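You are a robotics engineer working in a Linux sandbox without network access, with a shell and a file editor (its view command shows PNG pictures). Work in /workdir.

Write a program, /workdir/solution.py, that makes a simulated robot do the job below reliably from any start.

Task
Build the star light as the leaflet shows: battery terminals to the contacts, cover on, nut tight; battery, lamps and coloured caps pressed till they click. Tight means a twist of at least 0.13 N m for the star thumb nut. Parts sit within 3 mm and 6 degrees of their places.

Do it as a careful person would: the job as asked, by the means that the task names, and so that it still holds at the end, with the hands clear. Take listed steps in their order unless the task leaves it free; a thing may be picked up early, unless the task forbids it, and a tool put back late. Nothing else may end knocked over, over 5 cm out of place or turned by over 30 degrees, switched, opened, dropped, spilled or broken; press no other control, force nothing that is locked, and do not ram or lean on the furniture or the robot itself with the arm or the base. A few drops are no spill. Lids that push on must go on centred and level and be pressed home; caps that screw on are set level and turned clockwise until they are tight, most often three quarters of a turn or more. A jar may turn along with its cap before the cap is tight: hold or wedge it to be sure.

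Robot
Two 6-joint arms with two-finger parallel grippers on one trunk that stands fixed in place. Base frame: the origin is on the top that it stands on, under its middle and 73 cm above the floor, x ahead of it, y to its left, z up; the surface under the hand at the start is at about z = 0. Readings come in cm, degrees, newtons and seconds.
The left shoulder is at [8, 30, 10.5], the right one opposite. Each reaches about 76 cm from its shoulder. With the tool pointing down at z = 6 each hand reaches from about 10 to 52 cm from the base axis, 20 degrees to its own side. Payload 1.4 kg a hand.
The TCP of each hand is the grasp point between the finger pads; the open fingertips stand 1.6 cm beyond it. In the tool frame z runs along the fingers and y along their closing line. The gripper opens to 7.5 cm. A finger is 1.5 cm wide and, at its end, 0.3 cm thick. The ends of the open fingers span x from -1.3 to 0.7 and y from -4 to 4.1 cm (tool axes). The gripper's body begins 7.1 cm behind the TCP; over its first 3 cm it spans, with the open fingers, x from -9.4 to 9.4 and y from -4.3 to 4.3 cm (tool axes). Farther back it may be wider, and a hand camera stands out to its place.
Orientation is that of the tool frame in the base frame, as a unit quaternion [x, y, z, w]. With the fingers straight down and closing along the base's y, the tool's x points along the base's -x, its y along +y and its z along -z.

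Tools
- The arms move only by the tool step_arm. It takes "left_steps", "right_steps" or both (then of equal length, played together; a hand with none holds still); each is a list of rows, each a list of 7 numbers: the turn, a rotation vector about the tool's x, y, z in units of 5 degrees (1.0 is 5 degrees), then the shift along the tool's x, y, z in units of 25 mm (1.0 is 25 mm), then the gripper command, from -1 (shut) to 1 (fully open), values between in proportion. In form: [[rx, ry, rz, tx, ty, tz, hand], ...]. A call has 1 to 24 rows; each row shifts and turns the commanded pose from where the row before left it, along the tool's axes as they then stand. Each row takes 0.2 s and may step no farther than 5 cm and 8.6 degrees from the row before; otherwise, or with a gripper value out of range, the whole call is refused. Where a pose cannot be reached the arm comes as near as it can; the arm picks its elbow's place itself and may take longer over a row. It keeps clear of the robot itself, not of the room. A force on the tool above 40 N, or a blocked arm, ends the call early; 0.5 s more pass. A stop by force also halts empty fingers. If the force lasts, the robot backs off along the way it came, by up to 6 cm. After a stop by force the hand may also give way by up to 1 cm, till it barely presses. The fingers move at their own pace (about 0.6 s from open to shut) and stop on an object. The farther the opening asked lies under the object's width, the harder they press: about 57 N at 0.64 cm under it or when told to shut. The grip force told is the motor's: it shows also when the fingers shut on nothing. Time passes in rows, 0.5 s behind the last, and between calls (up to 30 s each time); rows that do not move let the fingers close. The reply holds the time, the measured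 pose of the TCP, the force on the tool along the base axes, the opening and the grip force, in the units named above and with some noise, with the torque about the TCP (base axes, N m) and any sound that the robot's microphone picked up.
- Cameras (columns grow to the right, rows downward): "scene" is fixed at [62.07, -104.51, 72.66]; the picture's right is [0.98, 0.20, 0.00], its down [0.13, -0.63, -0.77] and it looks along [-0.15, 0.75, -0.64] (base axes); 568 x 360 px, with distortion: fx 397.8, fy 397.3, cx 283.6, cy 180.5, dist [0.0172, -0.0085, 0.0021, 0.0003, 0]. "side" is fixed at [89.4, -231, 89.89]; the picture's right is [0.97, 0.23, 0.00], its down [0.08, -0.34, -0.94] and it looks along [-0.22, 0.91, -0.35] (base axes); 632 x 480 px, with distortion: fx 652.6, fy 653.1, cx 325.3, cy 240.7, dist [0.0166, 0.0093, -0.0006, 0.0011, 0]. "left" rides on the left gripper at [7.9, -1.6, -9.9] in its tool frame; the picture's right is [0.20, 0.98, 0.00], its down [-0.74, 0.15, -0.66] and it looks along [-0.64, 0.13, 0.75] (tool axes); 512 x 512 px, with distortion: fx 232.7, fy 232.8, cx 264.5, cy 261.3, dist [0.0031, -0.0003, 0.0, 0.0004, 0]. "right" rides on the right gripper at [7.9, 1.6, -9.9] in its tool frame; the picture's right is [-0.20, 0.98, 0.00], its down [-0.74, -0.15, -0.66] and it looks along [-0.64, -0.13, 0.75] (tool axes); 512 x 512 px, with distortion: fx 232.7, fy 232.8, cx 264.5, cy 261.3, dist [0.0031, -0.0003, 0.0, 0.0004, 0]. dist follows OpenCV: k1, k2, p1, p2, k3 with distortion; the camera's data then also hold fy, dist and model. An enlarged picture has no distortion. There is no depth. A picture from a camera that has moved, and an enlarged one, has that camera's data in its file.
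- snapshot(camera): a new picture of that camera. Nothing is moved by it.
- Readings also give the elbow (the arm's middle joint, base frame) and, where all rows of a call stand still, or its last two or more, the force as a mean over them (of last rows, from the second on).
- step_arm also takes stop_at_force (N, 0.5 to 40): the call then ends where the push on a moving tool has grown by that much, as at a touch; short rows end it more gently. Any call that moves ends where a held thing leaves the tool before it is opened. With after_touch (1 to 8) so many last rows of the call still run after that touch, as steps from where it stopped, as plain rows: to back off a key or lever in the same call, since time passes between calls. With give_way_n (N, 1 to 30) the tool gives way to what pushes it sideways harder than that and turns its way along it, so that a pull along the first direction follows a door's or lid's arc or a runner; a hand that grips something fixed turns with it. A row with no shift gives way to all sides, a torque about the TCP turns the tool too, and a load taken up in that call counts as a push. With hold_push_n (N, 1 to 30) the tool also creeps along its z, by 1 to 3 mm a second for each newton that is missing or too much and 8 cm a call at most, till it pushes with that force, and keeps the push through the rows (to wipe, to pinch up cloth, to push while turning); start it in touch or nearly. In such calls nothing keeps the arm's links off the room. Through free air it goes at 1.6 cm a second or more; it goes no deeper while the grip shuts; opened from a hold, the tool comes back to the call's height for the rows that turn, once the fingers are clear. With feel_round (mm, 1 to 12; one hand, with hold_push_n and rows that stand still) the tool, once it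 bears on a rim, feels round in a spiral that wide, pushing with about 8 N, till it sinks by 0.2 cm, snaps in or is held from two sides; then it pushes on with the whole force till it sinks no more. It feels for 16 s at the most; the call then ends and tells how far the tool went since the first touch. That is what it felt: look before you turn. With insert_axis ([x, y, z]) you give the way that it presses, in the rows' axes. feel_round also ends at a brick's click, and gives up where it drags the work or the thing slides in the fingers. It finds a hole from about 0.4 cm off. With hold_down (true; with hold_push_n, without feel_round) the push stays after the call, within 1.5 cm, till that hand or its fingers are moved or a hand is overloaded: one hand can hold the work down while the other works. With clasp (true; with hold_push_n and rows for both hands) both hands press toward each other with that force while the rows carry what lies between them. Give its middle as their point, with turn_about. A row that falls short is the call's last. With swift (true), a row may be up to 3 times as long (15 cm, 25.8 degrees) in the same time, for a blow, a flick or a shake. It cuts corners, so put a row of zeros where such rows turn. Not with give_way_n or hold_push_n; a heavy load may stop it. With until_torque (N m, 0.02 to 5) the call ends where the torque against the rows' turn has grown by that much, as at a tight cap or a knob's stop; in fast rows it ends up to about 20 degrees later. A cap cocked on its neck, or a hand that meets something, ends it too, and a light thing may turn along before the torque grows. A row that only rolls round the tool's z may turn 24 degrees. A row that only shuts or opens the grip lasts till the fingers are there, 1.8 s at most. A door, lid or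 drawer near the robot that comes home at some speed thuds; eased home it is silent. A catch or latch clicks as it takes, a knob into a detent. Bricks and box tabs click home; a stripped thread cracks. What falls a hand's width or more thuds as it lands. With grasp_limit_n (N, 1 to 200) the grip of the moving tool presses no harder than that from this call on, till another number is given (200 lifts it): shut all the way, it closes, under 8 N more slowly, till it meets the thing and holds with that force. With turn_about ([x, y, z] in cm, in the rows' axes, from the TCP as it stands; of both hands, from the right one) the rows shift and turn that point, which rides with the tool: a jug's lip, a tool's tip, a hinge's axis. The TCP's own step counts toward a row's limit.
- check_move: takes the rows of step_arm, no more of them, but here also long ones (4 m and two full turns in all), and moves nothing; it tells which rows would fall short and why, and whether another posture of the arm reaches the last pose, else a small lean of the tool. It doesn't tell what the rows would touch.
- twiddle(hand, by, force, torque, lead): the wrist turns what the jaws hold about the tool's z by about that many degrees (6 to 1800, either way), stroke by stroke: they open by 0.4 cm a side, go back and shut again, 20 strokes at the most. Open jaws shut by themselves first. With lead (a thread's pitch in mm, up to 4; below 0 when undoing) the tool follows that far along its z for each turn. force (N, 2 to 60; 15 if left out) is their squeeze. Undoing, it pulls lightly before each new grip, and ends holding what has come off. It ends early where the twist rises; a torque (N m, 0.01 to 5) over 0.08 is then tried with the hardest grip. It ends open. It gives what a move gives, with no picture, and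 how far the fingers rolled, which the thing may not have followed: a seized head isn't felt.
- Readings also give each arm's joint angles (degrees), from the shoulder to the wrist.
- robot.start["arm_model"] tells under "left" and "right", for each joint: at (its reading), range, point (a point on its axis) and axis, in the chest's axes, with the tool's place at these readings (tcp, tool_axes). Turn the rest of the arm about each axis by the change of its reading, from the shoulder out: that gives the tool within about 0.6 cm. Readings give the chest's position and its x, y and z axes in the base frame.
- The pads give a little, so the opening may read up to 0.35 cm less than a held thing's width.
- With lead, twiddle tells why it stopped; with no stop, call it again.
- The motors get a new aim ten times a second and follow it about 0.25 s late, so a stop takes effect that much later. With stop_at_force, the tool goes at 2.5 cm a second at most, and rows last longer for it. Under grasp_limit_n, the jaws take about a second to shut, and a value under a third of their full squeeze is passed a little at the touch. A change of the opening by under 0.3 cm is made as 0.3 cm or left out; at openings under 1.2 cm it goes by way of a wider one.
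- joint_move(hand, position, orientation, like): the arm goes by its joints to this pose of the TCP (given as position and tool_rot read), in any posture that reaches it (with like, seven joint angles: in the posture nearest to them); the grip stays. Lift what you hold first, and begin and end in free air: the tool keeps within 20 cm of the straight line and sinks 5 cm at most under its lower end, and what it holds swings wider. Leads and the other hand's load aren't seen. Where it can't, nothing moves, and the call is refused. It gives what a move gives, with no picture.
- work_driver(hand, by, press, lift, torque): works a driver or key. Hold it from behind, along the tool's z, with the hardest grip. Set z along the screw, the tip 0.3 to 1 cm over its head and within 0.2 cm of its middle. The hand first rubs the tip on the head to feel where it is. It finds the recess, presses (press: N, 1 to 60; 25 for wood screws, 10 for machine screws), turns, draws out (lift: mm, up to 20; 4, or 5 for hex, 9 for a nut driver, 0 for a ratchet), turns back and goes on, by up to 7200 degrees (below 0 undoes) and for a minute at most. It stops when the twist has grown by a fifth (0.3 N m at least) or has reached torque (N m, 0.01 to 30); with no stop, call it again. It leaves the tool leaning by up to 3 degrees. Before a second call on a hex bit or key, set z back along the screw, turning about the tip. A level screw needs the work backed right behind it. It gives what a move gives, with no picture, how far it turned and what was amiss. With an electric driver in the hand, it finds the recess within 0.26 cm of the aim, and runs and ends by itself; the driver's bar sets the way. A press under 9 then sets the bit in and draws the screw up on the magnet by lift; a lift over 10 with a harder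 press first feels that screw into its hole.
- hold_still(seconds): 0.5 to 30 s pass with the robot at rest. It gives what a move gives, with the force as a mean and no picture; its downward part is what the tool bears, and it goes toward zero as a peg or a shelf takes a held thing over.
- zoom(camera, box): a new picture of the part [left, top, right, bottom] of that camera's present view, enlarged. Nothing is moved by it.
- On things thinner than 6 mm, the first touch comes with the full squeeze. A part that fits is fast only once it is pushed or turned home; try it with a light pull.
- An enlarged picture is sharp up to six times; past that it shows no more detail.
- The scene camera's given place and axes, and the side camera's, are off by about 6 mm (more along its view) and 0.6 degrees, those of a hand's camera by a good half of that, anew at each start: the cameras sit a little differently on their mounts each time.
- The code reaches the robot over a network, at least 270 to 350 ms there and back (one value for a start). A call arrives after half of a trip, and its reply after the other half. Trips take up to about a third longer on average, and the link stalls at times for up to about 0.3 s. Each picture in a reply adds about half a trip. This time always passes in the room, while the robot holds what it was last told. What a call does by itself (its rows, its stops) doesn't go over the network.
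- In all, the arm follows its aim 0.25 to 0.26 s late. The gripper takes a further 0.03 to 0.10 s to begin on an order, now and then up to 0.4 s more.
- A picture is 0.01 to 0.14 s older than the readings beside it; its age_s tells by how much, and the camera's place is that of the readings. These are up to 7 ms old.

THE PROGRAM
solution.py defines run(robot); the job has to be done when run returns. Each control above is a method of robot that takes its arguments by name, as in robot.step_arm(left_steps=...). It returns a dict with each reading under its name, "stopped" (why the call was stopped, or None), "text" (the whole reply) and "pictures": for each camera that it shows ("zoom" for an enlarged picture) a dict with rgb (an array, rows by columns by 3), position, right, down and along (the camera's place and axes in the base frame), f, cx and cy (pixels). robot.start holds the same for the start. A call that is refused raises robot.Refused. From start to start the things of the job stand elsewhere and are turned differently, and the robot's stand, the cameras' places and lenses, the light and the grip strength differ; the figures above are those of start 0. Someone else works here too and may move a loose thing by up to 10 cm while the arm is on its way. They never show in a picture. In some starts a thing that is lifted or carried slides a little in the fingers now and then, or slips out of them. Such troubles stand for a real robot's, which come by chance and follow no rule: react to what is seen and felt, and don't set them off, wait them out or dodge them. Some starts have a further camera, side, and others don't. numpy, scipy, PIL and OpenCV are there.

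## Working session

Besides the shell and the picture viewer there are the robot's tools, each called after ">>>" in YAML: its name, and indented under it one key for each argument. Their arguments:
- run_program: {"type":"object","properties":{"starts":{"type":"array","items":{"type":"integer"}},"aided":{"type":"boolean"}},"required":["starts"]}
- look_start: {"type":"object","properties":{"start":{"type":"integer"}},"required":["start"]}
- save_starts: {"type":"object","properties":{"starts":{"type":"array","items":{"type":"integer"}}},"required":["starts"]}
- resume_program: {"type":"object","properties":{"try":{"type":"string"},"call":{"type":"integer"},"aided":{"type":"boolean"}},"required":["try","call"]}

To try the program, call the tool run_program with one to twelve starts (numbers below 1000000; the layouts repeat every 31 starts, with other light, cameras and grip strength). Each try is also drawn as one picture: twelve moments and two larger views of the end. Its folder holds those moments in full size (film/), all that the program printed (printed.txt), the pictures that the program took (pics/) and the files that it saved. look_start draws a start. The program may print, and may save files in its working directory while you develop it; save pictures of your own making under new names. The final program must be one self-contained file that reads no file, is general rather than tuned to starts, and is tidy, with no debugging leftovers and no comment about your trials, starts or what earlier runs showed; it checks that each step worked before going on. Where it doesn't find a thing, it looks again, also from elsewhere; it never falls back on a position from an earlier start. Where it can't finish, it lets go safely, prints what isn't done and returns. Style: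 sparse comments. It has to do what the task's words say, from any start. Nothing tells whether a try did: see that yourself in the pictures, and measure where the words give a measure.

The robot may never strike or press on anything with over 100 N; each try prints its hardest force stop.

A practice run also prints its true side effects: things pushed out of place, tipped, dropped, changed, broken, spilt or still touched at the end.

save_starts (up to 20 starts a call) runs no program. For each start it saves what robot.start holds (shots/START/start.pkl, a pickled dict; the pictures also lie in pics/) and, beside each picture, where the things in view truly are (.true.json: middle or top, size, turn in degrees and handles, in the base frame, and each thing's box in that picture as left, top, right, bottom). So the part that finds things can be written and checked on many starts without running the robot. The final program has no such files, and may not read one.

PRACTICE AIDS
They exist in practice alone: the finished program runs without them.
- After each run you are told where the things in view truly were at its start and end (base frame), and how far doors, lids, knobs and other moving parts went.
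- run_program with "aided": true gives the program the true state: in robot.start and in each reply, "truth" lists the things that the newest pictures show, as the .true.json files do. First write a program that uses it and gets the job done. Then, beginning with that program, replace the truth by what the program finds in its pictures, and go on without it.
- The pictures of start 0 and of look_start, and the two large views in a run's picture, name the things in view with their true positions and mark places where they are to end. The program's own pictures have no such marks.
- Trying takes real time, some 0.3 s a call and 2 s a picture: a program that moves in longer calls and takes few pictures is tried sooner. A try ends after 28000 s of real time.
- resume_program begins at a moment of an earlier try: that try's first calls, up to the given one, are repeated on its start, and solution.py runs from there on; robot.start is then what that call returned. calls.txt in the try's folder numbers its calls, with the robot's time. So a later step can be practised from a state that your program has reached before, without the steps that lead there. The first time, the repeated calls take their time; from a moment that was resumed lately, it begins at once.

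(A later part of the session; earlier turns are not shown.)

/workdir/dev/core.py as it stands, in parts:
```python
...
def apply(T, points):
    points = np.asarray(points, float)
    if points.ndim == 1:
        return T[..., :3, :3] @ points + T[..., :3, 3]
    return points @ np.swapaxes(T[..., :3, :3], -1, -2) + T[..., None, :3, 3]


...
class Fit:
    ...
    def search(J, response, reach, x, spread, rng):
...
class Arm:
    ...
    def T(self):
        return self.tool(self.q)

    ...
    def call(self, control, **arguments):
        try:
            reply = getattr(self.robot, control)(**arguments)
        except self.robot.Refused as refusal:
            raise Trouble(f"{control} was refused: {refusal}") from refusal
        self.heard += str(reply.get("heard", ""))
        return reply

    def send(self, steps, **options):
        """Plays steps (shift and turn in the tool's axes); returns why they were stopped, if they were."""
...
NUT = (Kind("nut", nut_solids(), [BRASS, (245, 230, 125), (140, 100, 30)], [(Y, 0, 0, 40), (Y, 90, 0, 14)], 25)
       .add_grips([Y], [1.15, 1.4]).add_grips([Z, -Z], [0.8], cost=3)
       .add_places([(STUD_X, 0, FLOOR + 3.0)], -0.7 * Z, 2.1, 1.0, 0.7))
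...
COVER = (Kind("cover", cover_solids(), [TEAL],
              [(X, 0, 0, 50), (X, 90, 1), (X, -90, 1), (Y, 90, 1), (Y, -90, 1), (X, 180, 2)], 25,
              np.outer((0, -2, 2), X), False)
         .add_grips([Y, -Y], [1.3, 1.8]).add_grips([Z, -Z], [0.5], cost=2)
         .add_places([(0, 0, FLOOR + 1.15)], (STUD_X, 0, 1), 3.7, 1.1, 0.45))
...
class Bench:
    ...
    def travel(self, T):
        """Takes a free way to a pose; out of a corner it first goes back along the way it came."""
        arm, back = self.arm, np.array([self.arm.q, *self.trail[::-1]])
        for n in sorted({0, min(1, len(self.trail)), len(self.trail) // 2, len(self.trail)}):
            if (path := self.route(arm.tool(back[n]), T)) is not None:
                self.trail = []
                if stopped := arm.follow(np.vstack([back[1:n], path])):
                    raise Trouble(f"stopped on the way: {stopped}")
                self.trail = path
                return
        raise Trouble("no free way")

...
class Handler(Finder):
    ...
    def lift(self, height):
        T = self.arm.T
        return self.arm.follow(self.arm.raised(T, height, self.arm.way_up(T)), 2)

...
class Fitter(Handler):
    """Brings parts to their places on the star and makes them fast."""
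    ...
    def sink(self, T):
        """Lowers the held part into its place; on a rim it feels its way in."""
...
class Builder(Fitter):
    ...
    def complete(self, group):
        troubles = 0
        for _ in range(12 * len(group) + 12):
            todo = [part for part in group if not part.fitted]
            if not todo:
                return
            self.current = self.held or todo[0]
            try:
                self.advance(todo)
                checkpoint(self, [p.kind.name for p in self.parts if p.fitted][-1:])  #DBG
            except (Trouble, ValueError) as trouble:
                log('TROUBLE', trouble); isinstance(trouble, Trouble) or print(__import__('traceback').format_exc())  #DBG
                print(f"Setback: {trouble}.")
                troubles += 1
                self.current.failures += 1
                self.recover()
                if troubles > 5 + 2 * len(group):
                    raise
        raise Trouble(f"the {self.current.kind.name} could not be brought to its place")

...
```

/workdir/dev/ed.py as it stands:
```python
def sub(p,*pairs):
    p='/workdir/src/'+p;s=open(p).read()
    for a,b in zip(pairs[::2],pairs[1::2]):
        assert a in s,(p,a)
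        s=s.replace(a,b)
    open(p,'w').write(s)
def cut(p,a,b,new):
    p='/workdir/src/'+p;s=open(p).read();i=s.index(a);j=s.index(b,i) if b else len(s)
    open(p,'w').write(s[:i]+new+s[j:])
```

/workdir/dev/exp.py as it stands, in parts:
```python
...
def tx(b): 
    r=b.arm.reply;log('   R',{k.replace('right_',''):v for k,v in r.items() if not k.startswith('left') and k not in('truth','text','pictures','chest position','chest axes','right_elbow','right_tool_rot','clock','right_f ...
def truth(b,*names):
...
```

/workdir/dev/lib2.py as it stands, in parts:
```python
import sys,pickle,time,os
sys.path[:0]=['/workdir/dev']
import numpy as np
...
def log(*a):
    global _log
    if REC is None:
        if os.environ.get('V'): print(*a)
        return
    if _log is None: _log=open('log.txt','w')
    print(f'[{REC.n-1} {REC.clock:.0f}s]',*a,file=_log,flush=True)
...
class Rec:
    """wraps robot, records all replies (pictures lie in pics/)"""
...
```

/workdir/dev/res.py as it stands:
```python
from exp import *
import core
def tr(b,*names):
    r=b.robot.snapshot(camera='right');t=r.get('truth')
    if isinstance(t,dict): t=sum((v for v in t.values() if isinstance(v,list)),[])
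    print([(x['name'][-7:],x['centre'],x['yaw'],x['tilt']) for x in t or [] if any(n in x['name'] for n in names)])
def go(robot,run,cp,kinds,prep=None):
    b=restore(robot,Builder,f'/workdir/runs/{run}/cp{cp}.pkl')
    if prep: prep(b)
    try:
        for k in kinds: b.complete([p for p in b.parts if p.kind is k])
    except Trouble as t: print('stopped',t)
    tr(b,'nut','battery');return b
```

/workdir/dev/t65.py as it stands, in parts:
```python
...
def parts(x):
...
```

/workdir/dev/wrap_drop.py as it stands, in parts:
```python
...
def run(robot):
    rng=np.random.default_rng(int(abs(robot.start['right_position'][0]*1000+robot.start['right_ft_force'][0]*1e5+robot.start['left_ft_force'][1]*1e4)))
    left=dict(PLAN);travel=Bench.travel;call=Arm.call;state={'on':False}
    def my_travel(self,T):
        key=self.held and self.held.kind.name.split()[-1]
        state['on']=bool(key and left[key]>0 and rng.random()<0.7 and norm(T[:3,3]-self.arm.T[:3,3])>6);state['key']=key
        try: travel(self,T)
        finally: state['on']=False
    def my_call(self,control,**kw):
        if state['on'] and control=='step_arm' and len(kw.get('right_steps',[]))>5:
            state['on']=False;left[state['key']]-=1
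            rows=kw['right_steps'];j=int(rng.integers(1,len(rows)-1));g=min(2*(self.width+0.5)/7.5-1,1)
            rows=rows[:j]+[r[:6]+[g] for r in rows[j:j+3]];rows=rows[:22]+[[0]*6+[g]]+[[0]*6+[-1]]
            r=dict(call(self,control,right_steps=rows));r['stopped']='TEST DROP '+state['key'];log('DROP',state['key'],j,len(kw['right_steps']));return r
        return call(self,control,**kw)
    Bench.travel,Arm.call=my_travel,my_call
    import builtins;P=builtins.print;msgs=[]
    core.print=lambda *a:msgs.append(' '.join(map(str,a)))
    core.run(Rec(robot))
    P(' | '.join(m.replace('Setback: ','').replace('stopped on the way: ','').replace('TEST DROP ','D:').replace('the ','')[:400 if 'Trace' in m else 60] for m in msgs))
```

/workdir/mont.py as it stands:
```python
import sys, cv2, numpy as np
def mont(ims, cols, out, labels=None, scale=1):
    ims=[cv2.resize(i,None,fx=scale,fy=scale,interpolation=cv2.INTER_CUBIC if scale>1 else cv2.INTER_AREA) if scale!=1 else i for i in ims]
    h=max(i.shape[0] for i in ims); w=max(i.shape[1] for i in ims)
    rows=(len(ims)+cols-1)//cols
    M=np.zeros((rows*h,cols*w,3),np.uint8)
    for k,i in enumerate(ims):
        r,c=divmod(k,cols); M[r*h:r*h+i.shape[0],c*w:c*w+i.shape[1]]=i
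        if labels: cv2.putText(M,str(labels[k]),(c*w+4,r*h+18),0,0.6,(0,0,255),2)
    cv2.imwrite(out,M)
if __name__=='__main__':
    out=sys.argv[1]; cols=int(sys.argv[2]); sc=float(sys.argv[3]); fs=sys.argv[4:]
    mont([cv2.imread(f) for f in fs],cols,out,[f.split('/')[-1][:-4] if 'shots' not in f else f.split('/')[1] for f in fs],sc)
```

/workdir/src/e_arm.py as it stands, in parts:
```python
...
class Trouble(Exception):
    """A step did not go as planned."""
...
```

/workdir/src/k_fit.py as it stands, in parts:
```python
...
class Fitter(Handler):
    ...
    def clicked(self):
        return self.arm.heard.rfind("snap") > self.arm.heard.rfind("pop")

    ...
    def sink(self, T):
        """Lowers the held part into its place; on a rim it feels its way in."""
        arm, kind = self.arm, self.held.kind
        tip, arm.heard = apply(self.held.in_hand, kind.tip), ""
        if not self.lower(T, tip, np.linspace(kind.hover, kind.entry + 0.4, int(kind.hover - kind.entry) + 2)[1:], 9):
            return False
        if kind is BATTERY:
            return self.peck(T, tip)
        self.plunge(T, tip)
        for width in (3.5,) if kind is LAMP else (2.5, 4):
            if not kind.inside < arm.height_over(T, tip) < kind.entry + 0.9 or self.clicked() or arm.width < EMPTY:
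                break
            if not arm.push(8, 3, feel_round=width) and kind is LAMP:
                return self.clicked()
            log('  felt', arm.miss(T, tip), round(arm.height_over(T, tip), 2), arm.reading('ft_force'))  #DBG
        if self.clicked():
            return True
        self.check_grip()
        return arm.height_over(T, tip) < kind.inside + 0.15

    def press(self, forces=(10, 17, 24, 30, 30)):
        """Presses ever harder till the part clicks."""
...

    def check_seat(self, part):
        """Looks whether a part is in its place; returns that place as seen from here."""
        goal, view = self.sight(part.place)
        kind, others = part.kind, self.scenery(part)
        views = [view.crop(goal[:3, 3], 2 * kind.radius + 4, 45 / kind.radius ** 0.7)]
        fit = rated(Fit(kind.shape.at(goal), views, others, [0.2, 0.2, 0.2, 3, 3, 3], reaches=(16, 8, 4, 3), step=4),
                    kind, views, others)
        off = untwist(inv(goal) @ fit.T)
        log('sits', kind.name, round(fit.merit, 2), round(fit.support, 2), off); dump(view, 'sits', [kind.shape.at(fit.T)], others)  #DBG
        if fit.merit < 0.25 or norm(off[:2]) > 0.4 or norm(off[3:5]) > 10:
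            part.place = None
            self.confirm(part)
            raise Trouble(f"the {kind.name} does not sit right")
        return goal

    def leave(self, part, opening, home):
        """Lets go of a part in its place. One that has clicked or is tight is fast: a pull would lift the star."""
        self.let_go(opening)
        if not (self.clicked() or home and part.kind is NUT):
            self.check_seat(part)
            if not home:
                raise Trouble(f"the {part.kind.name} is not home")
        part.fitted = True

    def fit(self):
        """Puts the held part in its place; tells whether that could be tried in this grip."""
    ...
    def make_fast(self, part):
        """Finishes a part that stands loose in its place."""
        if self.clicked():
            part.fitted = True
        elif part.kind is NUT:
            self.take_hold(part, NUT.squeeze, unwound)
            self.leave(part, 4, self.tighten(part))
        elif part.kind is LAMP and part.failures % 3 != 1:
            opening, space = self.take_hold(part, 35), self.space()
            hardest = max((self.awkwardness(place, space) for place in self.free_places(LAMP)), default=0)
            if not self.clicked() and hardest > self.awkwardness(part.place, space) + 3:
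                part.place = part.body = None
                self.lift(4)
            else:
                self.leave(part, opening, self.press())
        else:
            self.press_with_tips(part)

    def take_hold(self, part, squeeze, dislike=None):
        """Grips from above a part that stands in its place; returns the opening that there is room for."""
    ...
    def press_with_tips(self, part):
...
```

```bash
cd /workdir; cat > dev/t98.py <<'E'
import glob,re,sys
for f in sorted(glob.glob('/workdir/runs/0[4-9]*/log.txt')):
    L=[re.sub(r' +',' ',l.replace('np.float64','')) for l in open(f)]
    for i,l in enumerate(L):
        if 'sits cover' in l:
            j=i
            while j>0 and 'bring cover' not in L[j]: j-=1
            hs=[re.search(r'(sink|dipped|sunk|felt).*\] (-?[\d.]+) \[',x) for x in L[j:i]]
            hs=[(m.group(1)[:2]+m.group(2)) for m in hs if m]
            print(f.split('/')[3],' '.join(hs),'|',l.split('sits cover')[1].strip())
E
python3 dev/t98.py | cut -c1-150
```

```text
044_start124 si0.84 di0.3 su0.24 | 0.89 0.89 [-0.06 -0.01 -0.02 -1.55 0.13 0.89]
044_start125 si0.64 di0.2 su0.02 | 0.91 0.89 [-0.08 -0.08 -0.05 -1.57 -0.04 -0.61]
044_start126 si0.7 di0.32 su0.08 | 0.89 0.87 [-0.13 -0.02 -0.09 0.24 -1.01 0.02]
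044_start127 si0.65 di0.15 su0.1 | 0.91 0.91 [-0.09 -0.08 -0.09 -0.27 0.6 0.2 ]
044_start128 si0.73 di0.48 su0.54 fe-0.03 | 0.9 0.87 [ 0.02 0.05 -0.12 0.17 -1.33 -0.28]
044_start130 di1.0 su0.83 fe0.18 | 0.92 0.89 [-0.08 -0.02 -0.11 0.4 -1.03 0.48]
044_start133 si0.57 di0.03 su0.05 | 0.92 0.9 [-0.06 -0.09 -0.13 -0.31 0.83 0.47]
044_start134 si0.57 di0.57 su0.24 | 0.9 0.87 [-0.06 -0.06 -0.11 0.45 -1.37 -0. ]
044_start135 si0.75 di0.59 su0.57 fe0.0 | 0.92 0.89 [-0.07 -0.02 -0.09 0.52 -1.01 -0.1 ]
044_start136 si0.78 di0.52 su0.51 fe-0.04 | 0.91 0.89 [-0.04 0.01 -0.13 0.42 -1.21 -0.3 ]
044_start138 si0.93 di0.31 su0.04 | 0.87 0.87 [-0.11 -0. -0.08 0.38 -0.88 0.62]
046_start219 si0.97 di0.26 su0.2 | 0.91 0.9 [-0.1 -0.09 -0.02 -1.08 0.06 -0.22]
046_start223 si0.9 di0.9 su0.6 fe-0.38 | 0.9 0.89 [-0.09 0.12 -0.12 0.5 -1.08 0.14]
046_start224 si0.64 di0.26 su-0.04 | 0.94 0.94 [-0.03 -0.02 -0.13 -0.1 1.15 0.85]
046_start228 si0.83 di0.37 su0.08 | 0.89 0.86 [-0.06 -0.08 -0.09 0.25 -0.96 0.31]
046_start231 di1.01 su0.96 fe-0.06 | 0.89 0.88 [-0.12 -0.05 -0.11 0.22 -1.25 0.29]
046_start232 si0.92 di0.38 su0.02 | 0.89 0.85 [-0.07 0.07 -0.12 0.25 -1.08 0.3 ]
046_start234 si0.77 di0.26 su0.15 | 0.91 0.88 [-0.12 -0.01 -0.09 0.29 -1.04 -0.09]
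046_start237 di1.05 su0.07 | 0.88 0.88 [ 0.08 -0.04 -0.12 -0.15 0.92 0.02]
046_start241 di1.09 su1.06 fe0.41 | 0.9 0.88 [ 0.01 -0.12 0.39 0.11 6.33 0.43]
046_start244 si0.66 di0.3 su0.02 | 0.88 0.85 [-0.07 -0.06 -0.1 0.4 -0.86 -0.47]
053_start113 si0.52 di0.39 su-0.01 | 0.9 0.86 [ 0.08 -0.08 -0.09 -0.21 0.82 0.52]
053_start144 si0.92 di0.54 su0.6 fe-0.02 | 0.89 0.86 [-0.01 -0.1 -0.1 -0.28 0.85 0.1 ]
053_start206 si0.89 di0.36 su-0.09 | 0.9 0.88 [ 0.06 -0.06 -0.1 -0.17 0.9 -0.34]
053_start268 si0.66 di0.31 su0.01 | 0.91 0.89 [-0.12 -0.05 -0.11 -0.36 0.79 0.97]
053_start361 si0.71 di0.04 su0.05 | 0.91 0.9 [-0.03 -0.06 -0.12 -0.45 1.26 0.96]
053_start392 di1.19 su1.18 fe-0.04 | 0.92 0.89 [-0.11 -0.04 -0.1 -0.44 0.86 1.2 ]
053_start423 di1.01 su0.06 | 0.91 0.87 [-0.13 -0.06 -0.11 -0.05 0.52 0.55]
053_start485 si0.77 di0.34 su0.11 | 0.88 0.84 [-0.01 -0.08 -0.11 -0.39 0.93 0.69]
054_start233 si0.7 di0.34 su-0.13 | 0.9 0.87 [-0.01 0.05 -0.11 0.52 -1. 0.24]
054_start247 si0.6 di0.33 su-0.02 | 0.92 0.89 [-0.03 0.03 -0.07 0.41 -1.02 -0.6 ]
054_start498 si0.81 di0.72 su0.13 | 0.9 0.88 [-0.03 -0.04 -0.13 0.32 -1.44 0.4 ]
054_start502 si0.51 di0.46 su0.32 | 0.88 0.82 [ 0. 0.03 -0.11 0.35 -0.89 -1.23]
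054_start503 si0.61 di0.38 su-0.03 | 0.93 0.93 [-0.07 0. -0.1 -0.44 1.25 1.01]
054_start507 si0.87 di0.2 su0.14 | 0.92 0.89 [-0.06 0. -0.1 -0.53 1.14 1.25]
054_start510 si0.53 di0.44 su0.23 | 0.89 0.92 [ 0.01 -0.03 -0.14 0.11 -0.77 1.15]
054_start511 si0.72 di0.31 su-0.03 | 0.91 0.87 [-0.11 0.01 -0.11 0.23 -1.11 0.59]
054_start513 si0.83 di0.27 su0.11 | 0.88 0.86 [-0.07 -0.09 -0.1 0.61 -0.81 0.13]
054_start516 di1.01 su0.06 | 0.93 0.94 [-0.01 -0.03 -0.15 -0.21 1.1 0.45]
054_start520 si0.64 di0.33 su-0.02 | 0.89 0.86 [-0. -0.05 -0.11 0.57 -0.9 0.53]
054_start523 si0.69 di0.5 su0.57 fe-0.01 | 0.88 0.85 [ 0.07 -0.07 -0.1 0.57 -1.02 -0.11]
055_start620 si0.77 di0.27 su-0.09 | 0.89 0.87 [-0.12 -0.05 -0.1 0.46 -1.13 0.75]
055_start623 di1.14 su1.18 fe0.09 | 0.91 0.87 [-0.12 -0.06 -0.09 -0.04 0.37 0.79]
055_start624 si0.63 di0.37 su0.06 | 0.89 0.87 [-0.12 0.02 -0.11 0.21 -1.08 0.25]
055_start629 si0.57 di0.05 su0.14 | 0.9 0.88 [-0.13 -0.09 -0.12 -0.15 0.64 0.18]
055_start630 di1.11 su0.17 | 0.91 0.88 [-0.08 0.02 -0.09 0.24 -1.09 0.39]
055_start632 si0.81 di0.05 su-0.03 | 0.91 0.94 [-0.08 -0.1 -0.16 0.04 -0.57 0.1 ]
055_start633 si0.97 di0.63 su0.58 fe-0.13 | 0.91 0.9 [-0.14 -0.07 -0.02 -0.7 0.09 -0.03]
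055_start639 si0.97 di0.4 su0.05 | 0.89 0.86 [-0.08 -0.04 -0.1 0.29 -0.86 0.38]
055_start641 si0.65 di0.28 su0.02 | 0.95 0.96 [-0.07 -0.08 -0.13 -0.09 0.8 -0.26]
056_start638 si0.61 di0.05 su0.02 | 1.02 0.89 [ 0.04 -0.08 -0.12 -0.29 0.87 0.23]
057_start705 si0.62 di0.48 su0.03 | 1.04 0.92 [ 0.01 -0.01 -0.14 -0.16 1.07 -0.31]
057_start707 si0.61 di0.08 su0.1 | 1.05 0.94 [-0.07 -0.06 -0.12 -0.05 0.76 0.18]
057_start708 si0.69 di0.3 su-0.01 | 0.99 0.87 [-0.08 0. -0.1 0.51 -0.77 0.79]
057_start710 si0.63 di0.31 su0.01 | 0.98 0.85 [-0.1 -0.03 -0.09 0.22 -1.08 -0.58]
057_start711 si0.59 di0.36 su-0.03 | 0.98 0.81 [-0.1 0.07 -0.08 -0.38 -0.25 -0.14]
057_start713 si0.6 di0.46 su0.05 | 0.94 0.85 [-0.08 -0.06 -0.11 0.66 -0.83 -0.55]
057_start715 si0.76 di0.47 su0.05 | 0.99 0.87 [-0.08 0.01 -0.11 0.35 -1.18 1.08]
063_start704 si0.72 di0.3 su0.03 | 0.92 0.93 [ 0.07 0.06 -0.13 -0. -0.67 -0.55]
064_start720 si0.64 di0.27 su0.01 | 1.04 0.91 [-0.03 -0.03 -0.09 -0.35 1.2 1.2 ]
064_start722 si0.7 di0.34 su0.08 | 1.04 0.92 [-0.06 0.03 -0.12 -0.24 1.17 -0.32]
064_start724 di1.07 su0.91 fe0.06 | 0.97 0.85 [ 0.01 -0.07 -0.09 0.28 -1.04 0.3 ]
064_start727 si0.64 di0.26 su0.29 | 0.95 0.86 [-0.02 0. -0.14 0.22 -1.3 1.07]
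064_start728 si0.83 di0.33 su0.02 | 0.99 0.86 [-0.12 -0.04 -0.11 0.43 -1.13 0.45]
064_start732 si0.68 di0.33 su0.28 | 0.94 0.84 [-0.02 0.04 -0.13 0.25 -1.14 1.33]
064_start733 si0.99 di0.25 su-0.0 | 1.06 0.93 [-0.05 0.01 -0.14 -0.25 1.27 -0.23]
064_start737 di1.05 su1.04 fe0.33 | 0.96 0.86 [-0.07 -0.06 -0.09 0.37 -0.9 0.02]
064_start763 si0.88 di0.34 su0.15 | 0.93 0.85 [-0.01 0. -0.11 -2.99 -0.28 -0.25]
064_start794 si0.55 di0.38 su0.2 | 0.92 0.86 [-0.03 -0. -0.09 -2.25 -0.13 -0.67]
066_start720 di1.04 su0.98 fe0.42 | 0.66 0.61 [ 0.01 0.25 0.2 3.76 0.22 -3.28]
```

```bash
cd /workdir; python3 mont.py m.png 2 1 runs/066_start720/d0128_sits.jpg $(ls runs/064_start720/*_sits.jpg | sed -n 1,1p) runs/066_start720/d0110_sight.jpg runs/066_start720/d0098_hand.jpg; sed -n '/def cover_solids/,/^def /p' src/b_models.py; sed -n '/def star_solids/,/^def /p' src/b_models.py
```

```text
def cover_solids():
    return [Solid(box(-4, 4, -2, 2, -1.15, 1.15), TEAL),
            Solid(box(-3.72, 3.72, -1.71, 1.71, -1.16, -1.14), np.multiply(TEAL, 0.5)),
            Solid(lathe([(0.355, 1.14), (0.355, 1.16)], (STUD_X, 0), 12), (20, 45, 45))]


def finger_points(side, gap):
def star_solids():
    rim = [polar(7.93 if k % 2 else 15.85, 90 + 36 * k) for k in range(10)]
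    solids = []
    for k, a in enumerate(rim):
        b = rim[k - 1]
        n = 0.145 * unit((b - a)[::-1] * (1, -1))
        solids.append(Solid([(*(e + s * n), z) for e in (a, b) for s in (1, -1) for z in (0.97, WALL_TOP)], GOLD))
        if k % 2 == 0:
            kite = (a, b, rim[k + 1], (0, 0))
            solids.append(Solid([(*e, z) for e in kite for z in (BOARD_TOP, FLOOR)], WHITE, False))
    for angle in SOCKETS.values():
        ring = [(1.55, FLOOR), (1.55, SOCKET_TOP - 0.17), (1.38, SOCKET_TOP)]
        solids.append(Solid(lathe(ring, polar(SOCKET_RING, angle)), GREY))
    for piece in ((-3.7, 1.82, 1.365, 1.61), (-3.7, 1.82, -1.61, -1.365), (1.58, 1.82, -1.61, 1.61)):
        solids.append(Solid(box(*piece, FLOOR, 2.87), BLACK))
    return solids + [
        Solid(box(-3.7, -3.4, -1.78, 1.78, FLOOR, 3.85), None, False),
        Solid(box(-1.4, 1.4, -7.32, -5.83, FLOOR, FLOOR + 0.15), BLACK),
        Solid(lathe([(0.245, FLOOR), (0.245, STUD_TOP - 0.2), (0.15, STUD_TOP)], (STUD_X, 0), 12), (165, 165, 165))]


def board_solids():
```

View /workdir/m.png

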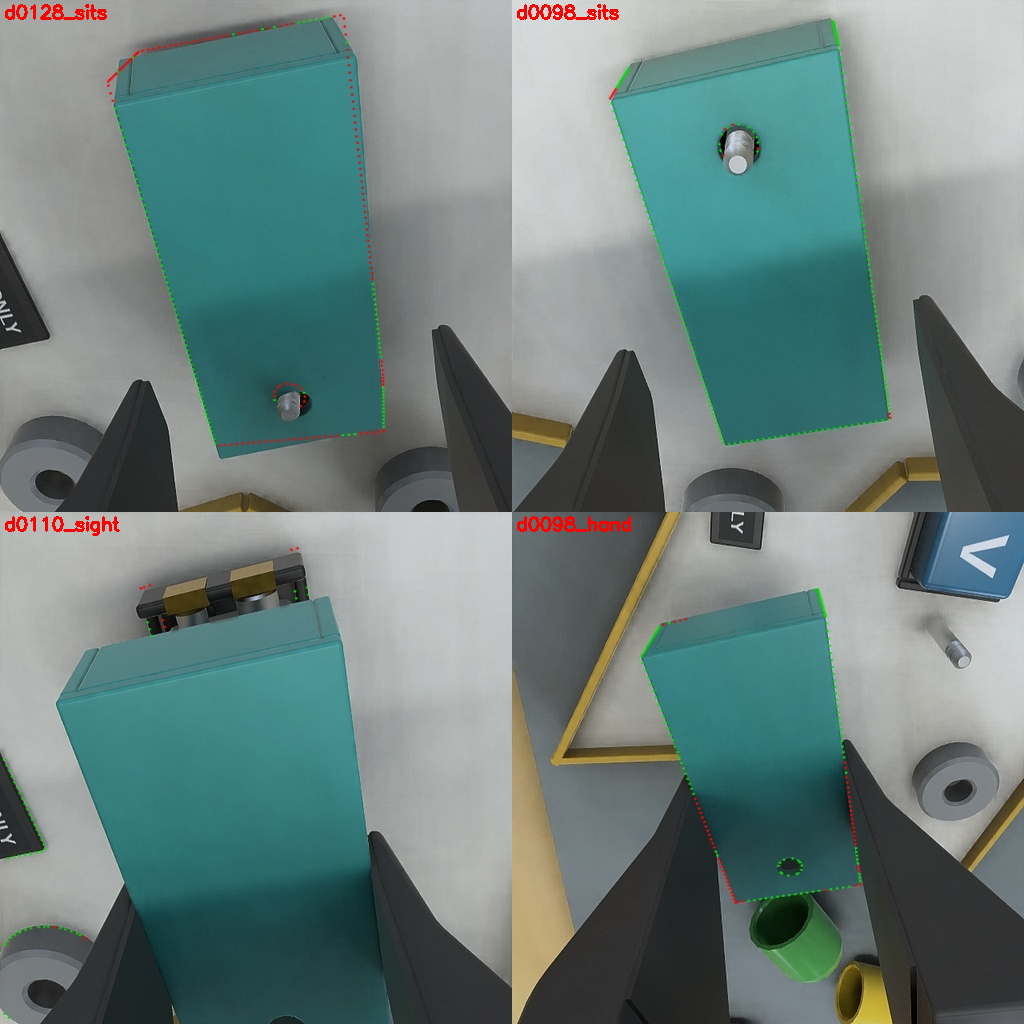

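```bash
cd /workdir; ./L 046_start241 "bring cover" 170 | grep -v "lower\|fingers\| dip \|regrip\|sight" | head -50; cat src/e_arm.py | sed -n 95,241p
```

```text
[127 261s] bring cover [0.42] [-0. 0. -1.]
[131 267s] in hand cover 0.73 0.67 [-0.07 0.02 0.06 0.09 -0.02 -0.22] at [-0.08 0.02 1.19]
[144 282s] dipped [ 0.01 -0.05 0.92] 1.09 [-1. -1.3 6.6]
[145 284s] sunk [-0.03 -0.03 0.91] 1.06 [-0.4 -0.6 5.9]
[146 292s] STOP step_arm stopped in row 3 (right hand): it sank and bears again, or is held from two sides; the commanded pose is now the measured one
[146 292s] felt [-0.07 0.04 0.35] 0.41 [-1.3 -0.6 2.2]
[151 296s] sits cover 0.9 0.88 [ 0.01 -0.12 0.39 0.11 6.33 0.43]
[151 296s] CHECKPOINT ['cover']
[151 296s] CHOOSE nut [1.38]
[155 301s] confirm nut 0.49 0.47 [-0.11 0.24 0.05 -0.2 0.35 -0.05] [-30.58 -14.3 1.6 ] [-0.01 -0. 1. ]
[155 301s] plan nut 1.0 open 3.96 width 2.36 True tool z [-0.01 -0. -1. ] y [-0.28 0.96 -0. ] [ 0.03 0.28 -0.08 0.05 0.49 -0.22]
[159 314s] at grip [0.06 0.07 0.1 ] [ 0.31 -0.3 0.55] [-0.8 -0.1 1.4]
[160 316s] closed 2.16 2.36 24.0 [0.14 0.09 0.04]
[161 318s] CHECKPOINT ['cover']
[161 318s] bring nut [0.86 3.95] [-0.01 0. -1. ]
[165 326s] in hand nut 0.46 0.61 [-0. 0.03 0.01 0.11 -0.02 -0.06] at [0.15 0.03 1.2 ]
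[165 326s] or 0.47 0.62 [-0. 0.03 0.04 1.16 0.14 -0.24]
[172 334s] sink 0.5 [-0.05 0.01 0.71] 0.74 [0.2 0.4 1.1]
[173 336s] STOP step_arm stopped in row 1 (right hand): the force on the tool changed by as much as was asked; the commanded pose now lies on the row's line, as far along
[173 336s] dipped [-0.01 -0.01 0.55] 0.55 [-7. -2.1 -2.4]
[174 338s] sunk [ 0.01 -0.03 0.5 ] 0.53 [-5.5 -1.6 1. ]
[177 347s] stroke [0.09 0. 0.01] [-0.03 -0.03 0.05] 2.18 85.02643644105176
[188 370s] stroke [ 0.18 -0.1 -0.15] [-0.05 0.06 0.01] 2.29 86.53764968214446
[199 393s] stroke [ 0.22 -0.12 -0.1 ] [-0.1 -0.01 0.04] 2.16 86.00267667076197
[210 416s] stroke [ 0.3 -0.14 -0.09] [-0.11 0.1 0.02] 2.31 86.8728793352711
[221 439s] stroke [ 0.03 -0.04 -0.02] [-0.05 -0.19 0.06] 2.18 86.1774070067865
[232 462s] stroke [ 0.32 -0.12 -0.08] [-0.09 -0.03 0.06] 2.31 86.9632979545153
[243 485s] stroke [ 0.13 -0.08 -0.05] [-0.14 0.16 0.07] 2.18 87.2984955865435
[254 508s] stroke [ 0.29 -0.11 -0.09] [ 0. -0.06 0.05] 2.31 87.06118306313441
[265 531s] stroke [ 0.22 -0.11 -0.08] [-0.13 0.04 0.07] 2.16 86.87362062009872
[276 554s] stroke [ 0.24 -0.06 -0.12] [-0.05 -0.01 0.04] 2.31 87.49550443425098
[286 574s] STOP step_arm stopped in row 19 (right hand): the torque grew by the amount asked; the commanded pose is now the measured one
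[286 574s] stroke [ 0.16 -0.04 -0. ] [-0.11 0.03 -0.14] 2.16 19.709265335827236
[287 576s] twist [-0.02 -0.19 0.18] 2.16 19.75243515201484
[288 577s] twist [-0.1 -0.14 0.36] 2.16 21.526200354023718
[293 581s] sits nut 0.51 0.68 [ 0.04 0.03 -0.06 0.34 -0.23 -1.06]
[293 581s] CHECKPOINT ['nut']
[293 581s] CHOOSE lamp [ 9.11 21.06 12.13 14.23 16.42]
[297 593s] confirm lamp 0.51 0.52 [-0.07 -0.03 -0.04 0.85 -0.08 -0.11] [-28.46 14.77 1.75] [-0.67 -0.74 0.01]
[298 593s] confirm lamp 0.0 0.17 [ 0.06 -0.12 -0.17 -0.21 -0.02 -0.07] [-34.99 5.92 0.94] [-0.94 0.02 -0.34]
[299 593s] confirm lamp 0.48 0.51 [0. 0.21 0.15 0.01 0.11 0. ] [-30.66 -2.27 1.68] [-1. 0. 0.]
[299 593s] plan lamp 8.9 open 3.17 width 1.57 False tool z [ 0. 0. -1.] y [-0.97 0.25 -0. ] [-0.16 0.23 0.01 0. 0.15 0.18]
[304 610s] at grip [ 0.04 -0.21 -0.02] [ 0.36 0.53 -0.27] [2.5 2.1 0.9]
[305 612s] deep [ 0. -0.16 -0.67] [0. 0.1 2. ]
[307 616s] deep [-0.01 -0.17 -0.66] [1.7 1.6 4.2]
[308 617s] closed 1.43 1.57 27.1 [ 0.05 -0.16 -0.66]
[309 619s] set down lamp 1.7 [-19. -5. 1.68] [-1. 0. 0.] [ 0. 0. -1.] [-1. -0. 0.]
[314 630s] CHECKPOINT ['nut']
[317 633s] survey [ 77.05 -8.28 108.21 65.13 91.29 -99.58] ['lamp']
[320 639s] survey [ 68.07 22.72 71.55 70.77 90.7 -41.77] ['lamp']
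        """Plays steps (shift and turn in the tool's axes); returns why they were stopped, if they were."""
        grip = float(np.clip(2 * self.opening / FULL_OPEN - 1, -1, 1))
        rows = [[*map(float, np.r_[step[3:] / 5, step[:3] / 2.5]), grip] for step in np.asarray(steps, float)]
        for first in range(0, len(rows), 24):
            self.reply = self.call("step_arm", **{f"{self.side}_steps": rows[first:first + 24]}, **options)
            self.at_rest = False
            if stopped := self.reply.get("stopped"):
                return stopped
        return None

    def rest(self):
        """Waits for the wrist, which creeps on after a move, and reads the pose anew."""
        if not self.at_rest:
            self.reply, self.at_rest = self.call("hold_still", seconds=0.5), True

    def follow(self, path, speed=4.4, **options):
        """Follows a path of joint angles from where the arm is, easing in and out; speed in cm a row."""
        path = self.motor_joints(np.vstack([self.q, path]))
        poses = forward(self.base, path)[0]
        steps = untwist(inv(poses[:-1]) @ poses[1:])
        time = np.r_[0, np.cumsum(np.maximum(norm(steps[:, :3]) / speed, norm(steps[:, 3:]) / 7.8) + 1e-6)]
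        n = int(np.ceil(time[-1] + min(time[-1], 1.7)))
        pace = np.minimum(np.minimum(np.arange(1, n + 1), np.arange(n, 0, -1)) / 2.5, 1)
        marks = np.r_[0, np.cumsum(pace)] / pace.sum() * time[-1]
        poses = forward(self.base, np.array([np.interp(marks, time, a) for a in path.T]).T)[0]
        return self.send(untwist(inv(poses[:-1]) @ poses[1:]), **options)

    def go(self, T, speed=2.0, **options):
        return self.follow(self.line(self.T, T)[1:], speed, **options)

    def aim(self, T, point, **options):
        """Takes a point of the tool to where it is at the pose T; a turn within the wrist's play is left out."""
        now = self.T
        if norm(untwist(inv(now) @ T)[3:]) < 1.3:
            T = pose(now[:3, :3], apply(T, point) - now[:3, :3] @ point)
        return self.go(T, **options)

    def dip(self, T, point, depth, **options):
        """Takes a point of the tool down through its place at the pose T and `depth` beyond.

        The wrist, whose joints have the most play, stays at rest, and the way down is made by the shoulder alone.
        """
        goal, joint = apply(T, point), np.eye(6)

        def swung(height):
            q = self.q + np.outer(np.linspace(-3, 3, 121), joint[1])
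            return q[np.abs(apply(self.tool(q), point)[:, 2] - height).argmin()]

        self.rest()
        for _ in range(6):
            miss = (apply(self.tool(swung(goal[2])), point) - goal) * (1, 1, 0)
            log('  dip', miss, self.miss(T, point)[2].round(2))  #DBG
            if norm(miss) < 0.045:
                break
            per_degree = apply(self.tool(self.q + joint[:3]), point) - apply(self.T, point)
            if stopped := self.follow(self.q - np.linalg.solve(per_degree.T, miss) @ joint[:3], 0.12, **options):
                return stopped
        return self.follow(swung(goal[2] - depth), 0.3, **options)

    def miss(self, T, point):
        return apply(self.T, point) - apply(T, point)

    def set_opening(self, opening, **options):
        self.opening = opening
        return self.send(np.zeros((1, 6)), **options)

    def push(self, force, rows=6, slide=(0, 0, 0), **options):
        """Presses straight down, however the tool is tilted."""
        step, down = np.r_[slide @ self.T[:3, :3] / rows, 0, 0, 0], [float(c) for c in -self.T[2, :3]]
        return self.send([step] * rows, hold_push_n=force, insert_axis=down, **options)

    def height_over(self, T, point):
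        """How far a point of the tool stands above its place at the pose T, allowing for the arm's give."""
        return self.miss(T, point)[2] + GIVE * max(self.reading("ft_force")[2], 0)

    def view(self, picture):
        """Pictures are placed by the tool's reading, so that seeing and moving share their errors."""
        view = View(picture, self.gain)
        view.T, view.hand = self.T @ self.mount, [Body(hand_solids(self.width), self.T)]
        return view

    def snapshot(self):
        self.rest()
        return self.view(self.call("snapshot", camera=self.side)["pictures"][self.side])

    def zoom(self, point, span):
        """An enlarged picture of about `span` cm round a point."""
        self.rest()
        whole = self.robot.start["pictures"][self.side]
        local = apply(inv(self.T @ self.mount), point)
        size, depth = np.array(whole["rgb"].shape[1::-1]), max(local[2], 1.0)
        half = np.clip(whole["f"] * span / depth / 2, size.min() / 12, size.min() / 2)
        middle = np.clip(local[:2] / depth * whole["f"] + (whole["cx"], whole["cy"]), half, size - half)
        corners = [int(c) for c in np.r_[middle - half, middle - half] + np.array([0, 0, 2, 2]) * int(half)]
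        return self.view(self.call("zoom", camera=self.side, box=corners)["pictures"]["zoom"])


class Calibration:
    """Finds the joints' offsets and sag, the camera's mount and the kit's pose from pictures of kit and fingers."""

    SAG = np.array([0, 0.01, 0.011, 0.036, 0.04, 0])
    SPREAD = np.r_[1.5, 1, 1.5, 2.5, 2.5, 2, SAG / 2 + 1e-4, [0.5] * 3, [0.4] * 3, 3, 3, 0.5, 0.6, 0.6, 3]
    NOISE = np.array([0.06] * 3 + [0.13] * 3)

    def __init__(self, arm, kit):
        self.arm, self.sights, self.tips, self.mat, self.x = arm, [], [], [], np.zeros(24)
        self.first = arm.kit = pose(rot(Z, heading(kit[:3, 0])), (*kit[:2, 3], 0))

    def add(self, view, others=()):
        """Learns from a picture if it shows enough of the kit, and corrects that picture's pose."""
        if len(self.sights) < 3:
            sigma, reaches = [1, 1, 1, 3, 3, 3], (60, 40, 24, 12, 6, 4, 3)
        else:
            sigma, reaches = [0.25] * 3 + [0.5] * 3, (12, 6, 4, 3)
        fit = Fit(KIT, [view], list(others), sigma, view.T, reaches)
        if fit.support < 0.45 or fit.count < 120:
            return False
        cover = np.linalg.inv(fit.information + 1e-3 * np.eye(6)) + np.diag(self.NOISE ** 2)
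        told = inverse(self.arm.base, self.arm.told, stretch=True)
        self.sights.append((told, inv(fit.T) @ view.T, np.linalg.cholesky(np.linalg.inv(cover))))
        view.move(inv(fit.T))
        self.add_fingers(view)
        self.x = least_squares(self.errors, self.x, loss="soft_l1", f_scale=2).x
        self.arm.flex, self.arm.mount, self.arm.kit = self.unpack(self.x)
        if len(self.sights) <= 6:
            self.mat.extend(mat_colours(view) / self.arm.gain)
            self.arm.gain = MAT / np.median(self.mat, axis=0) if len(self.mat) > 50 else self.arm.gain
        return True

    def add_fingers(self, view):
        fingers, bare = Body(fingertip_solids(self.arm.width), view.hand[0].T), copy.copy(view)
        bare.hand = []
        fit = Fit(fingers, [bare], [KIT], [0.4] * 3 + [1e-3] * 3, view.T, (12, 6, 4, 3), step=2)
        log('fingers', round(fit.support, 2), fit.count, apply(inv(view.T) @ fit.T, TIPS))  #DBG
        if fit.support > 0.4:
            self.tips.append(unit(apply(inv(view.T) @ fit.T, TIPS)))

    def unpack(self, x):
        x = x * self.SPREAD
        return (x[:6], self.SAG + x[6:12]), self.arm.told_mount @ twist(x[12:18]), self.first @ twist(x[18:])

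    def errors(self, x):
        flex, mount, kit = self.unpack(x)
        told, seen, weights = (np.array(column) for column in zip(*self.sights))
        errors = untwist(inv(forward(self.arm.base, bent(told, flex))[0] @ mount) @ kit @ seen)
        tips = (unit(apply(inv(mount), TIPS)) - np.median(self.tips, axis=0)) / (0.002, 0.005, 1) if self.tips else []
        return np.r_[np.einsum("ni,nij->nj", errors, weights).ravel(), tips, x]
```

```bash
cd /workdir; python3 - <<'E'
import sys; sys.path.insert(0,'/workdir/dev')
from ed import *
sub('k_fit.py','''    def check_seat(self, part):
        """Looks whether a part is in its place; returns that place as seen from here."""''','''    def check_seat(self, part, snug=False):
        """Looks whether a part is in its place, or even all the way down; returns that place as seen from here."""''',
'''            raise Trouble(f"the {kind.name} does not sit right")
        return goal
''','''            raise Trouble(f"the {kind.name} does not sit right")
        raised = (apply(fit.T, kind.shape.points) - apply(goal, kind.shape.points))[:, 2].max()
        log('  raised', round(raised, 2))  #DBG
        if snug and (raised > 0.18 or fit.support < 0.72 - 0.1 * part.failures):
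            raise Trouble(f"the {kind.name} sits askew")
        return goal
''',
'''            self.check_seat(part)
            if not home:''','''            self.check_seat(part, part.kind is COVER)
            if not home:''',
'''        if self.clicked():
            part.fitted = True
        elif part.kind is NUT:''','''        if part.kind is COVER:
            self.take_hold(part, COVER.squeeze)
            self.take_out(part)
        elif self.clicked():
            part.fitted = True
        elif part.kind is NUT:''',
'''                part.place = part.body = None
                self.lift(4)
            else:
                self.leave(part, opening, self.press())
        else:
            self.press_with_tips(part)
''','''                self.take_out(part)
            else:
                self.leave(part, opening, self.press())
        else:
            self.press_with_tips(part)

    def take_out(self, part):
        part.place = part.body = None
        self.lift(4)
''',
'''"""Finishes a part that stands loose in its place."""''','''"""Finishes a part that stands loose in its place, or takes it out for another try."""''')
E
python3 build.py; cat runs/066_start720/calls.txt | sed -n '100,135p' | cut -c1-100; ls runs/066_start720/cp*; sed -n '/def restore/,/^def /p' dev/lib2.py; sed -n '/def way_up/,/def /p' src/e_arm.py
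```

```text
100 241.3 s step_arm
101 243.1 s step_arm
102 245.7 s step_arm
103 247.1 s hold_still
104 247.6 s snapshot
105 258.7 s step_arm
106 260.2 s step_arm
107 261.7 s hold_still
108 262.1 s zoom
109 262.6 s snapshot
110 263.3 s zoom
111 264.8 s step_arm
112 266.0 s step_arm
113 267.3 s step_arm
114 268.7 s hold_still
115 270.3 s step_arm
116 271.4 s step_arm
117 272.6 s step_arm
118 274.0 s step_arm
119 275.2 s step_arm
120 276.7 s step_arm
121 278.6 s step_arm
122 280.6 s step_arm
123 297.7 s step_arm
124 299.8 s step_arm
125 301.5 s step_arm
126 302.9 s hold_still
127 303.3 s snapshot
128 303.9 s zoom
129 304.6 s snapshot
runs/066_start720/cp104.pkl
runs/066_start720/cp128.pkl
runs/066_start720/cp83.pkl
runs/066_start720/cp94.pkl
def restore(robot,cls,path,n=None):
    import core
    st=pickle.load(open(path,'rb'));r=Rec(robot);r.start=st['start'];r.n=st['n'] if n is None else n+1;b=r.bench=cls(r);vars(b.arm).update(st['arm'])
    if 'right_position' in robot.start: b.arm.reply=robot.start
    b.calibration=core.Calibration.__new__(core.Calibration);vars(b.calibration).update(st['cal'],arm=b.arm)
    for p,d in zip(b.parts,st['parts']):
        vars(p).update(d);p.body=None if d['body'] is None else p.kind.shape.at(d['body'])
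        if p.place is not None: p.place=min(p.kind.places,key=lambda x:np.abs(x-p.place).sum())
    b.held=None if st['held'] is None else b.parts[st['held']];b.perches=st['perches'];b.lookouts=st['lookouts'];b.star=core.STAR.at(st.get('star',np.eye(4)));b.lay_ground()
    return b
    def way_up(self, T):
        """Upwards, as nearly as the fingers can slide off a part; close by the mast, away from it as well."""
        off = (apply(T, TIPS) - inv(self.kit)[:3, 3]) * (1, 1, 0)
        up = Z + 0.7 * unit(off) * (norm(off) < 8)
        return unit(up - up @ T[:3, 1] * T[:3, 1])

    def raised(self, T, height, up=Z):
```

```bash
cd /workdir; cat > solution.py <<'E'
import sys; sys.path.insert(0,'/workdir/dev')
from res import *
def run(robot):
    def prep(b):
        p=b.parts[1];p.fitted=False
        try: b.check_seat(p,True)
        except Trouble as t: print('T',t);p.failures+=1
    b=go(robot,'066_start720',128,[COVER],prep)
E
```

```text
(no output)
```

>>> resume_program:
  try: "066_start720"
  call: 128

```text
start 720: the program ran to its end; ended at 346 s after 34 calls; force stops 0; side effects: none; picture: runs/067_start720/film.png
truly, at the start (base frame, cm): star battery cover middle [20.0, 7.6, 2.0], turned -64.0 degrees; block battery middle [22.5, -4.2, 1.8], turned 49.0 degrees; star thumb nut middle [17.4, -12.6, 1.6], turned 95.0 degrees; push-in lamp middle [7.4, 0.8, 0.8], turned -49.0 degrees; red lamp cap middle [63.1, -45.4, 2.8], turned 158.0 degrees; push-in lamp middle [12.2, -8.4, 1.7], turned 126.0 degrees; green lamp cap middle [55.3, -33.3, 2.8], turned 83.0 degrees; push-in lamp middle [17.1, -3.8, 1.7], turned 59.0 degrees; yellow lamp cap middle [63.4, -32.8, 2.8], turned 121.0 degrees; push-in lamp middle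 [21.8, -10.5, 1.7], turned 30.0 degrees; blue lamp cap middle [70.9, -34.8, 2.8], turned 175.0 degrees; push-in lamp middle [26.1, 9.0, 1.7], turned -45.0 degrees; pink lamp cap middle [53.1, -43.2, 2.8], turned 29.0 degrees; star light case middle [43.6, -17.2, 3.3], turned -45.0 degrees; star light kit board middle [43.3, -17.5, 1.1], turned -45.0 degrees; kraft party bag middle [46.3, 19.4, 5.9]
truly, at the end (base frame, cm): star battery cover middle [42.5, -18.3, 3.7], turned -46.0 degrees; block battery middle [41.9, -17.7, 3.4], turned -45.0 degrees; star thumb nut middle [17.4, -12.6, 1.6], turned 95.0 degrees; push-in lamp middle [7.4, 0.8, 0.8], turned -49.0 degrees; red lamp cap middle [63.1, -45.4, 2.8], turned 157.0 degrees; push-in lamp middle [12.2, -8.4, 1.7], turned 126.0 degrees; green lamp cap middle [55.3, -33.2, 2.8], turned 83.0 degrees; push-in lamp middle [17.1, -3.8, 1.7], turned 59.0 degrees; yellow lamp cap middle [63.4, -32.8, 2.8], turned 121.0 degrees; push-in lamp middle [21.8, -10.5, 1.7], turned 30.0 degrees; blue lamp cap middle [70.9, -34.8, 2.8], turned 175.0 degrees; push-in lamp middle [26.1, 9.0, 1.7], turned -45.0 degrees; pink lamp cap middle [53.1, -43.2, 2.8], turned 29.0 degrees; star light case middle [43.6, -17.2, 3.3], turned -45.0 degrees; star light kit board middle [43.3, -17.5, 1.1], turned -45.0 degrees; favour jar lid middle [57.6, 8.1, 8.1], turned 135.0 degrees
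T the cover sits askew
[]
```

```bash
cd /workdir; grep -v "fingers\|lower\| dip " runs/067_start720/log.txt | sed 's/np.float64//g; s/  */ /g' | cut -c1-190 | head -70; cat dev/wrap_hard.py
```

```text
[130 304s] sight 0.8 655 [-0.06 0.02 -0.17 -0.39 0.13 0.14]
[130 304s] sits cover 0.67 0.6 [ 0.01 0.25 0.2 3.74 0.26 -3.29]
[130 304s] raised 0.36
[134 308s] sight 0.79 627 [-0.02 0.1 -0.13 -0.11 0.18 0.15]
[134 308s] sits cover 0.91 0.81 [ 0.04 0.22 0.4 -5.98 2.41 -3.96]
[134 308s] raised 0.77
[139 316s] at grip [-0.07 -0.06 0.01] [0.19 0.4 0.74] [0.4 0.2 1.6]
[140 318s] closed 3.91 4.0 21.9 [ 0.08 0.06 -0.11]
[141 320s] CHECKPOINT ['battery']
[141 320s] bring cover [1.05] [ 0. 0. -1.]
[144 322s] in hand cover 0.87 0.71 [ 0.07 0.04 0.21 -0.1 -0.58 0.04] at [0.01 0.04 1.9 ]
[146 322s] sight 0.81 578 [-0.06 0.1 -0.12 -0.07 0.22 0.18]
[154 335s] sink 0.6 [0.1 0.01 0.79] 0.79 [-5.1 -0.8 -0.8]
[155 337s] STOP step_arm stopped in row 1 (right hand): the force on the tool changed by as much as was asked; the commanded pose now lies on the row's line, as far along as the tool got
[155 337s] dipped [ 0.01 -0.13 0.45] 0.45 [-6.2 -0.9 -1.7]
[156 339s] sunk [-0.09 -0.07 0.33] 0.42 [-5.6 -2.3 3.2]
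[161 344s] sight 0.79 634 [-0.06 0.08 -0.12 -0.13 0.24 0.13]
[161 344s] sits cover 0.95 0.84 [-0.04 0.04 -0.08 0.27 -0.85 -1.13]
[161 344s] raised -0.01
[161 344s] CHECKPOINT ['cover']
import sys; sys.path.insert(0,'/workdir/dev')
from exp import *
def run(robot):
    b=begin(robot,Builder);l=[p for p in b.parts if p.kind is LAMP]
    c=[b.plan(p,b.space(p)).cost if p.body else 99 for p in l];print('costs',np.round(c,1),[p.kind.name for p in b.missing()])
    for k in np.argsort(c)[::-1]:
        p=l[k]
        if c[k]<13: break
        n=0;t=b.robot.clock
        for _ in range(12):
            try:
                b.current=p;b.advance([p])
                if b.held is p: b.set_down()
                if p.times_laid: break
            except Trouble as e: log('TROUBLE',e);print('  trouble',e);n+=1;p.failures+=1;b.recover()
            if n>4: break
        print('lamp',round(c[k],1),'laid',p.times_laid,'troubles',n,'time',round(b.robot.clock-t))
```

```bash
cd /workdir
cat > dev/wrap_drop2.py <<'E'
import sys; sys.path.insert(0,'/workdir/dev')
from exp import *
import core
PLAN={'battery':1,'cover':1,'nut':1,'lamp':2,'cap':2}
def run(robot):
    rng=np.random.default_rng(int(abs(robot.start['right_position'][0]*1000+robot.start['right_ft_force'][0]*1e5+robot.start['left_ft_force'][1]*1e4)))
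    left=dict(PLAN);sink=Fitter.sink;msgs=[]
    def my_sink(self,T):
        key=self.held.kind.name.split()[-1];arm=self.arm
        if left[key]>0 and rng.random()<(0.8 if PLAN[key]==1 else 0.4):
            left[key]-=1
            d=np.r_[rng.normal(0,0.5,2),rng.uniform(0,2)]@arm.T[:3,:3]/2.5
            arm.call('step_arm',right_steps=[[0,0,0,*map(float,d),-1],[0]*6+[-1],[0]*6+[-1]])
            g=min(2*(arm.width+0.6)/7.5-1,1)
            arm.call('step_arm',right_steps=[[0]*6+[g]]*3)
            arm.call('step_arm',right_steps=[[0]*6+[g]])
            arm.send(np.zeros((1,6)));log('DROP',key,arm.width);msgs.append('H:'+key)
        return sink(self,T)
    Fitter.sink=my_sink
    import builtins;P=builtins.print
    core.print=lambda *a:msgs.append(' '.join(map(str,a)))
    core.run(Rec(robot))
    P(' | '.join(m.replace('Setback: ','').replace('stopped on the way: ','').replace('the ','')[:400 if 'Trace' in m else 60] for m in msgs))
E
cp dev/wrap_drop2.py solution.py
```

```text
(no output)
```

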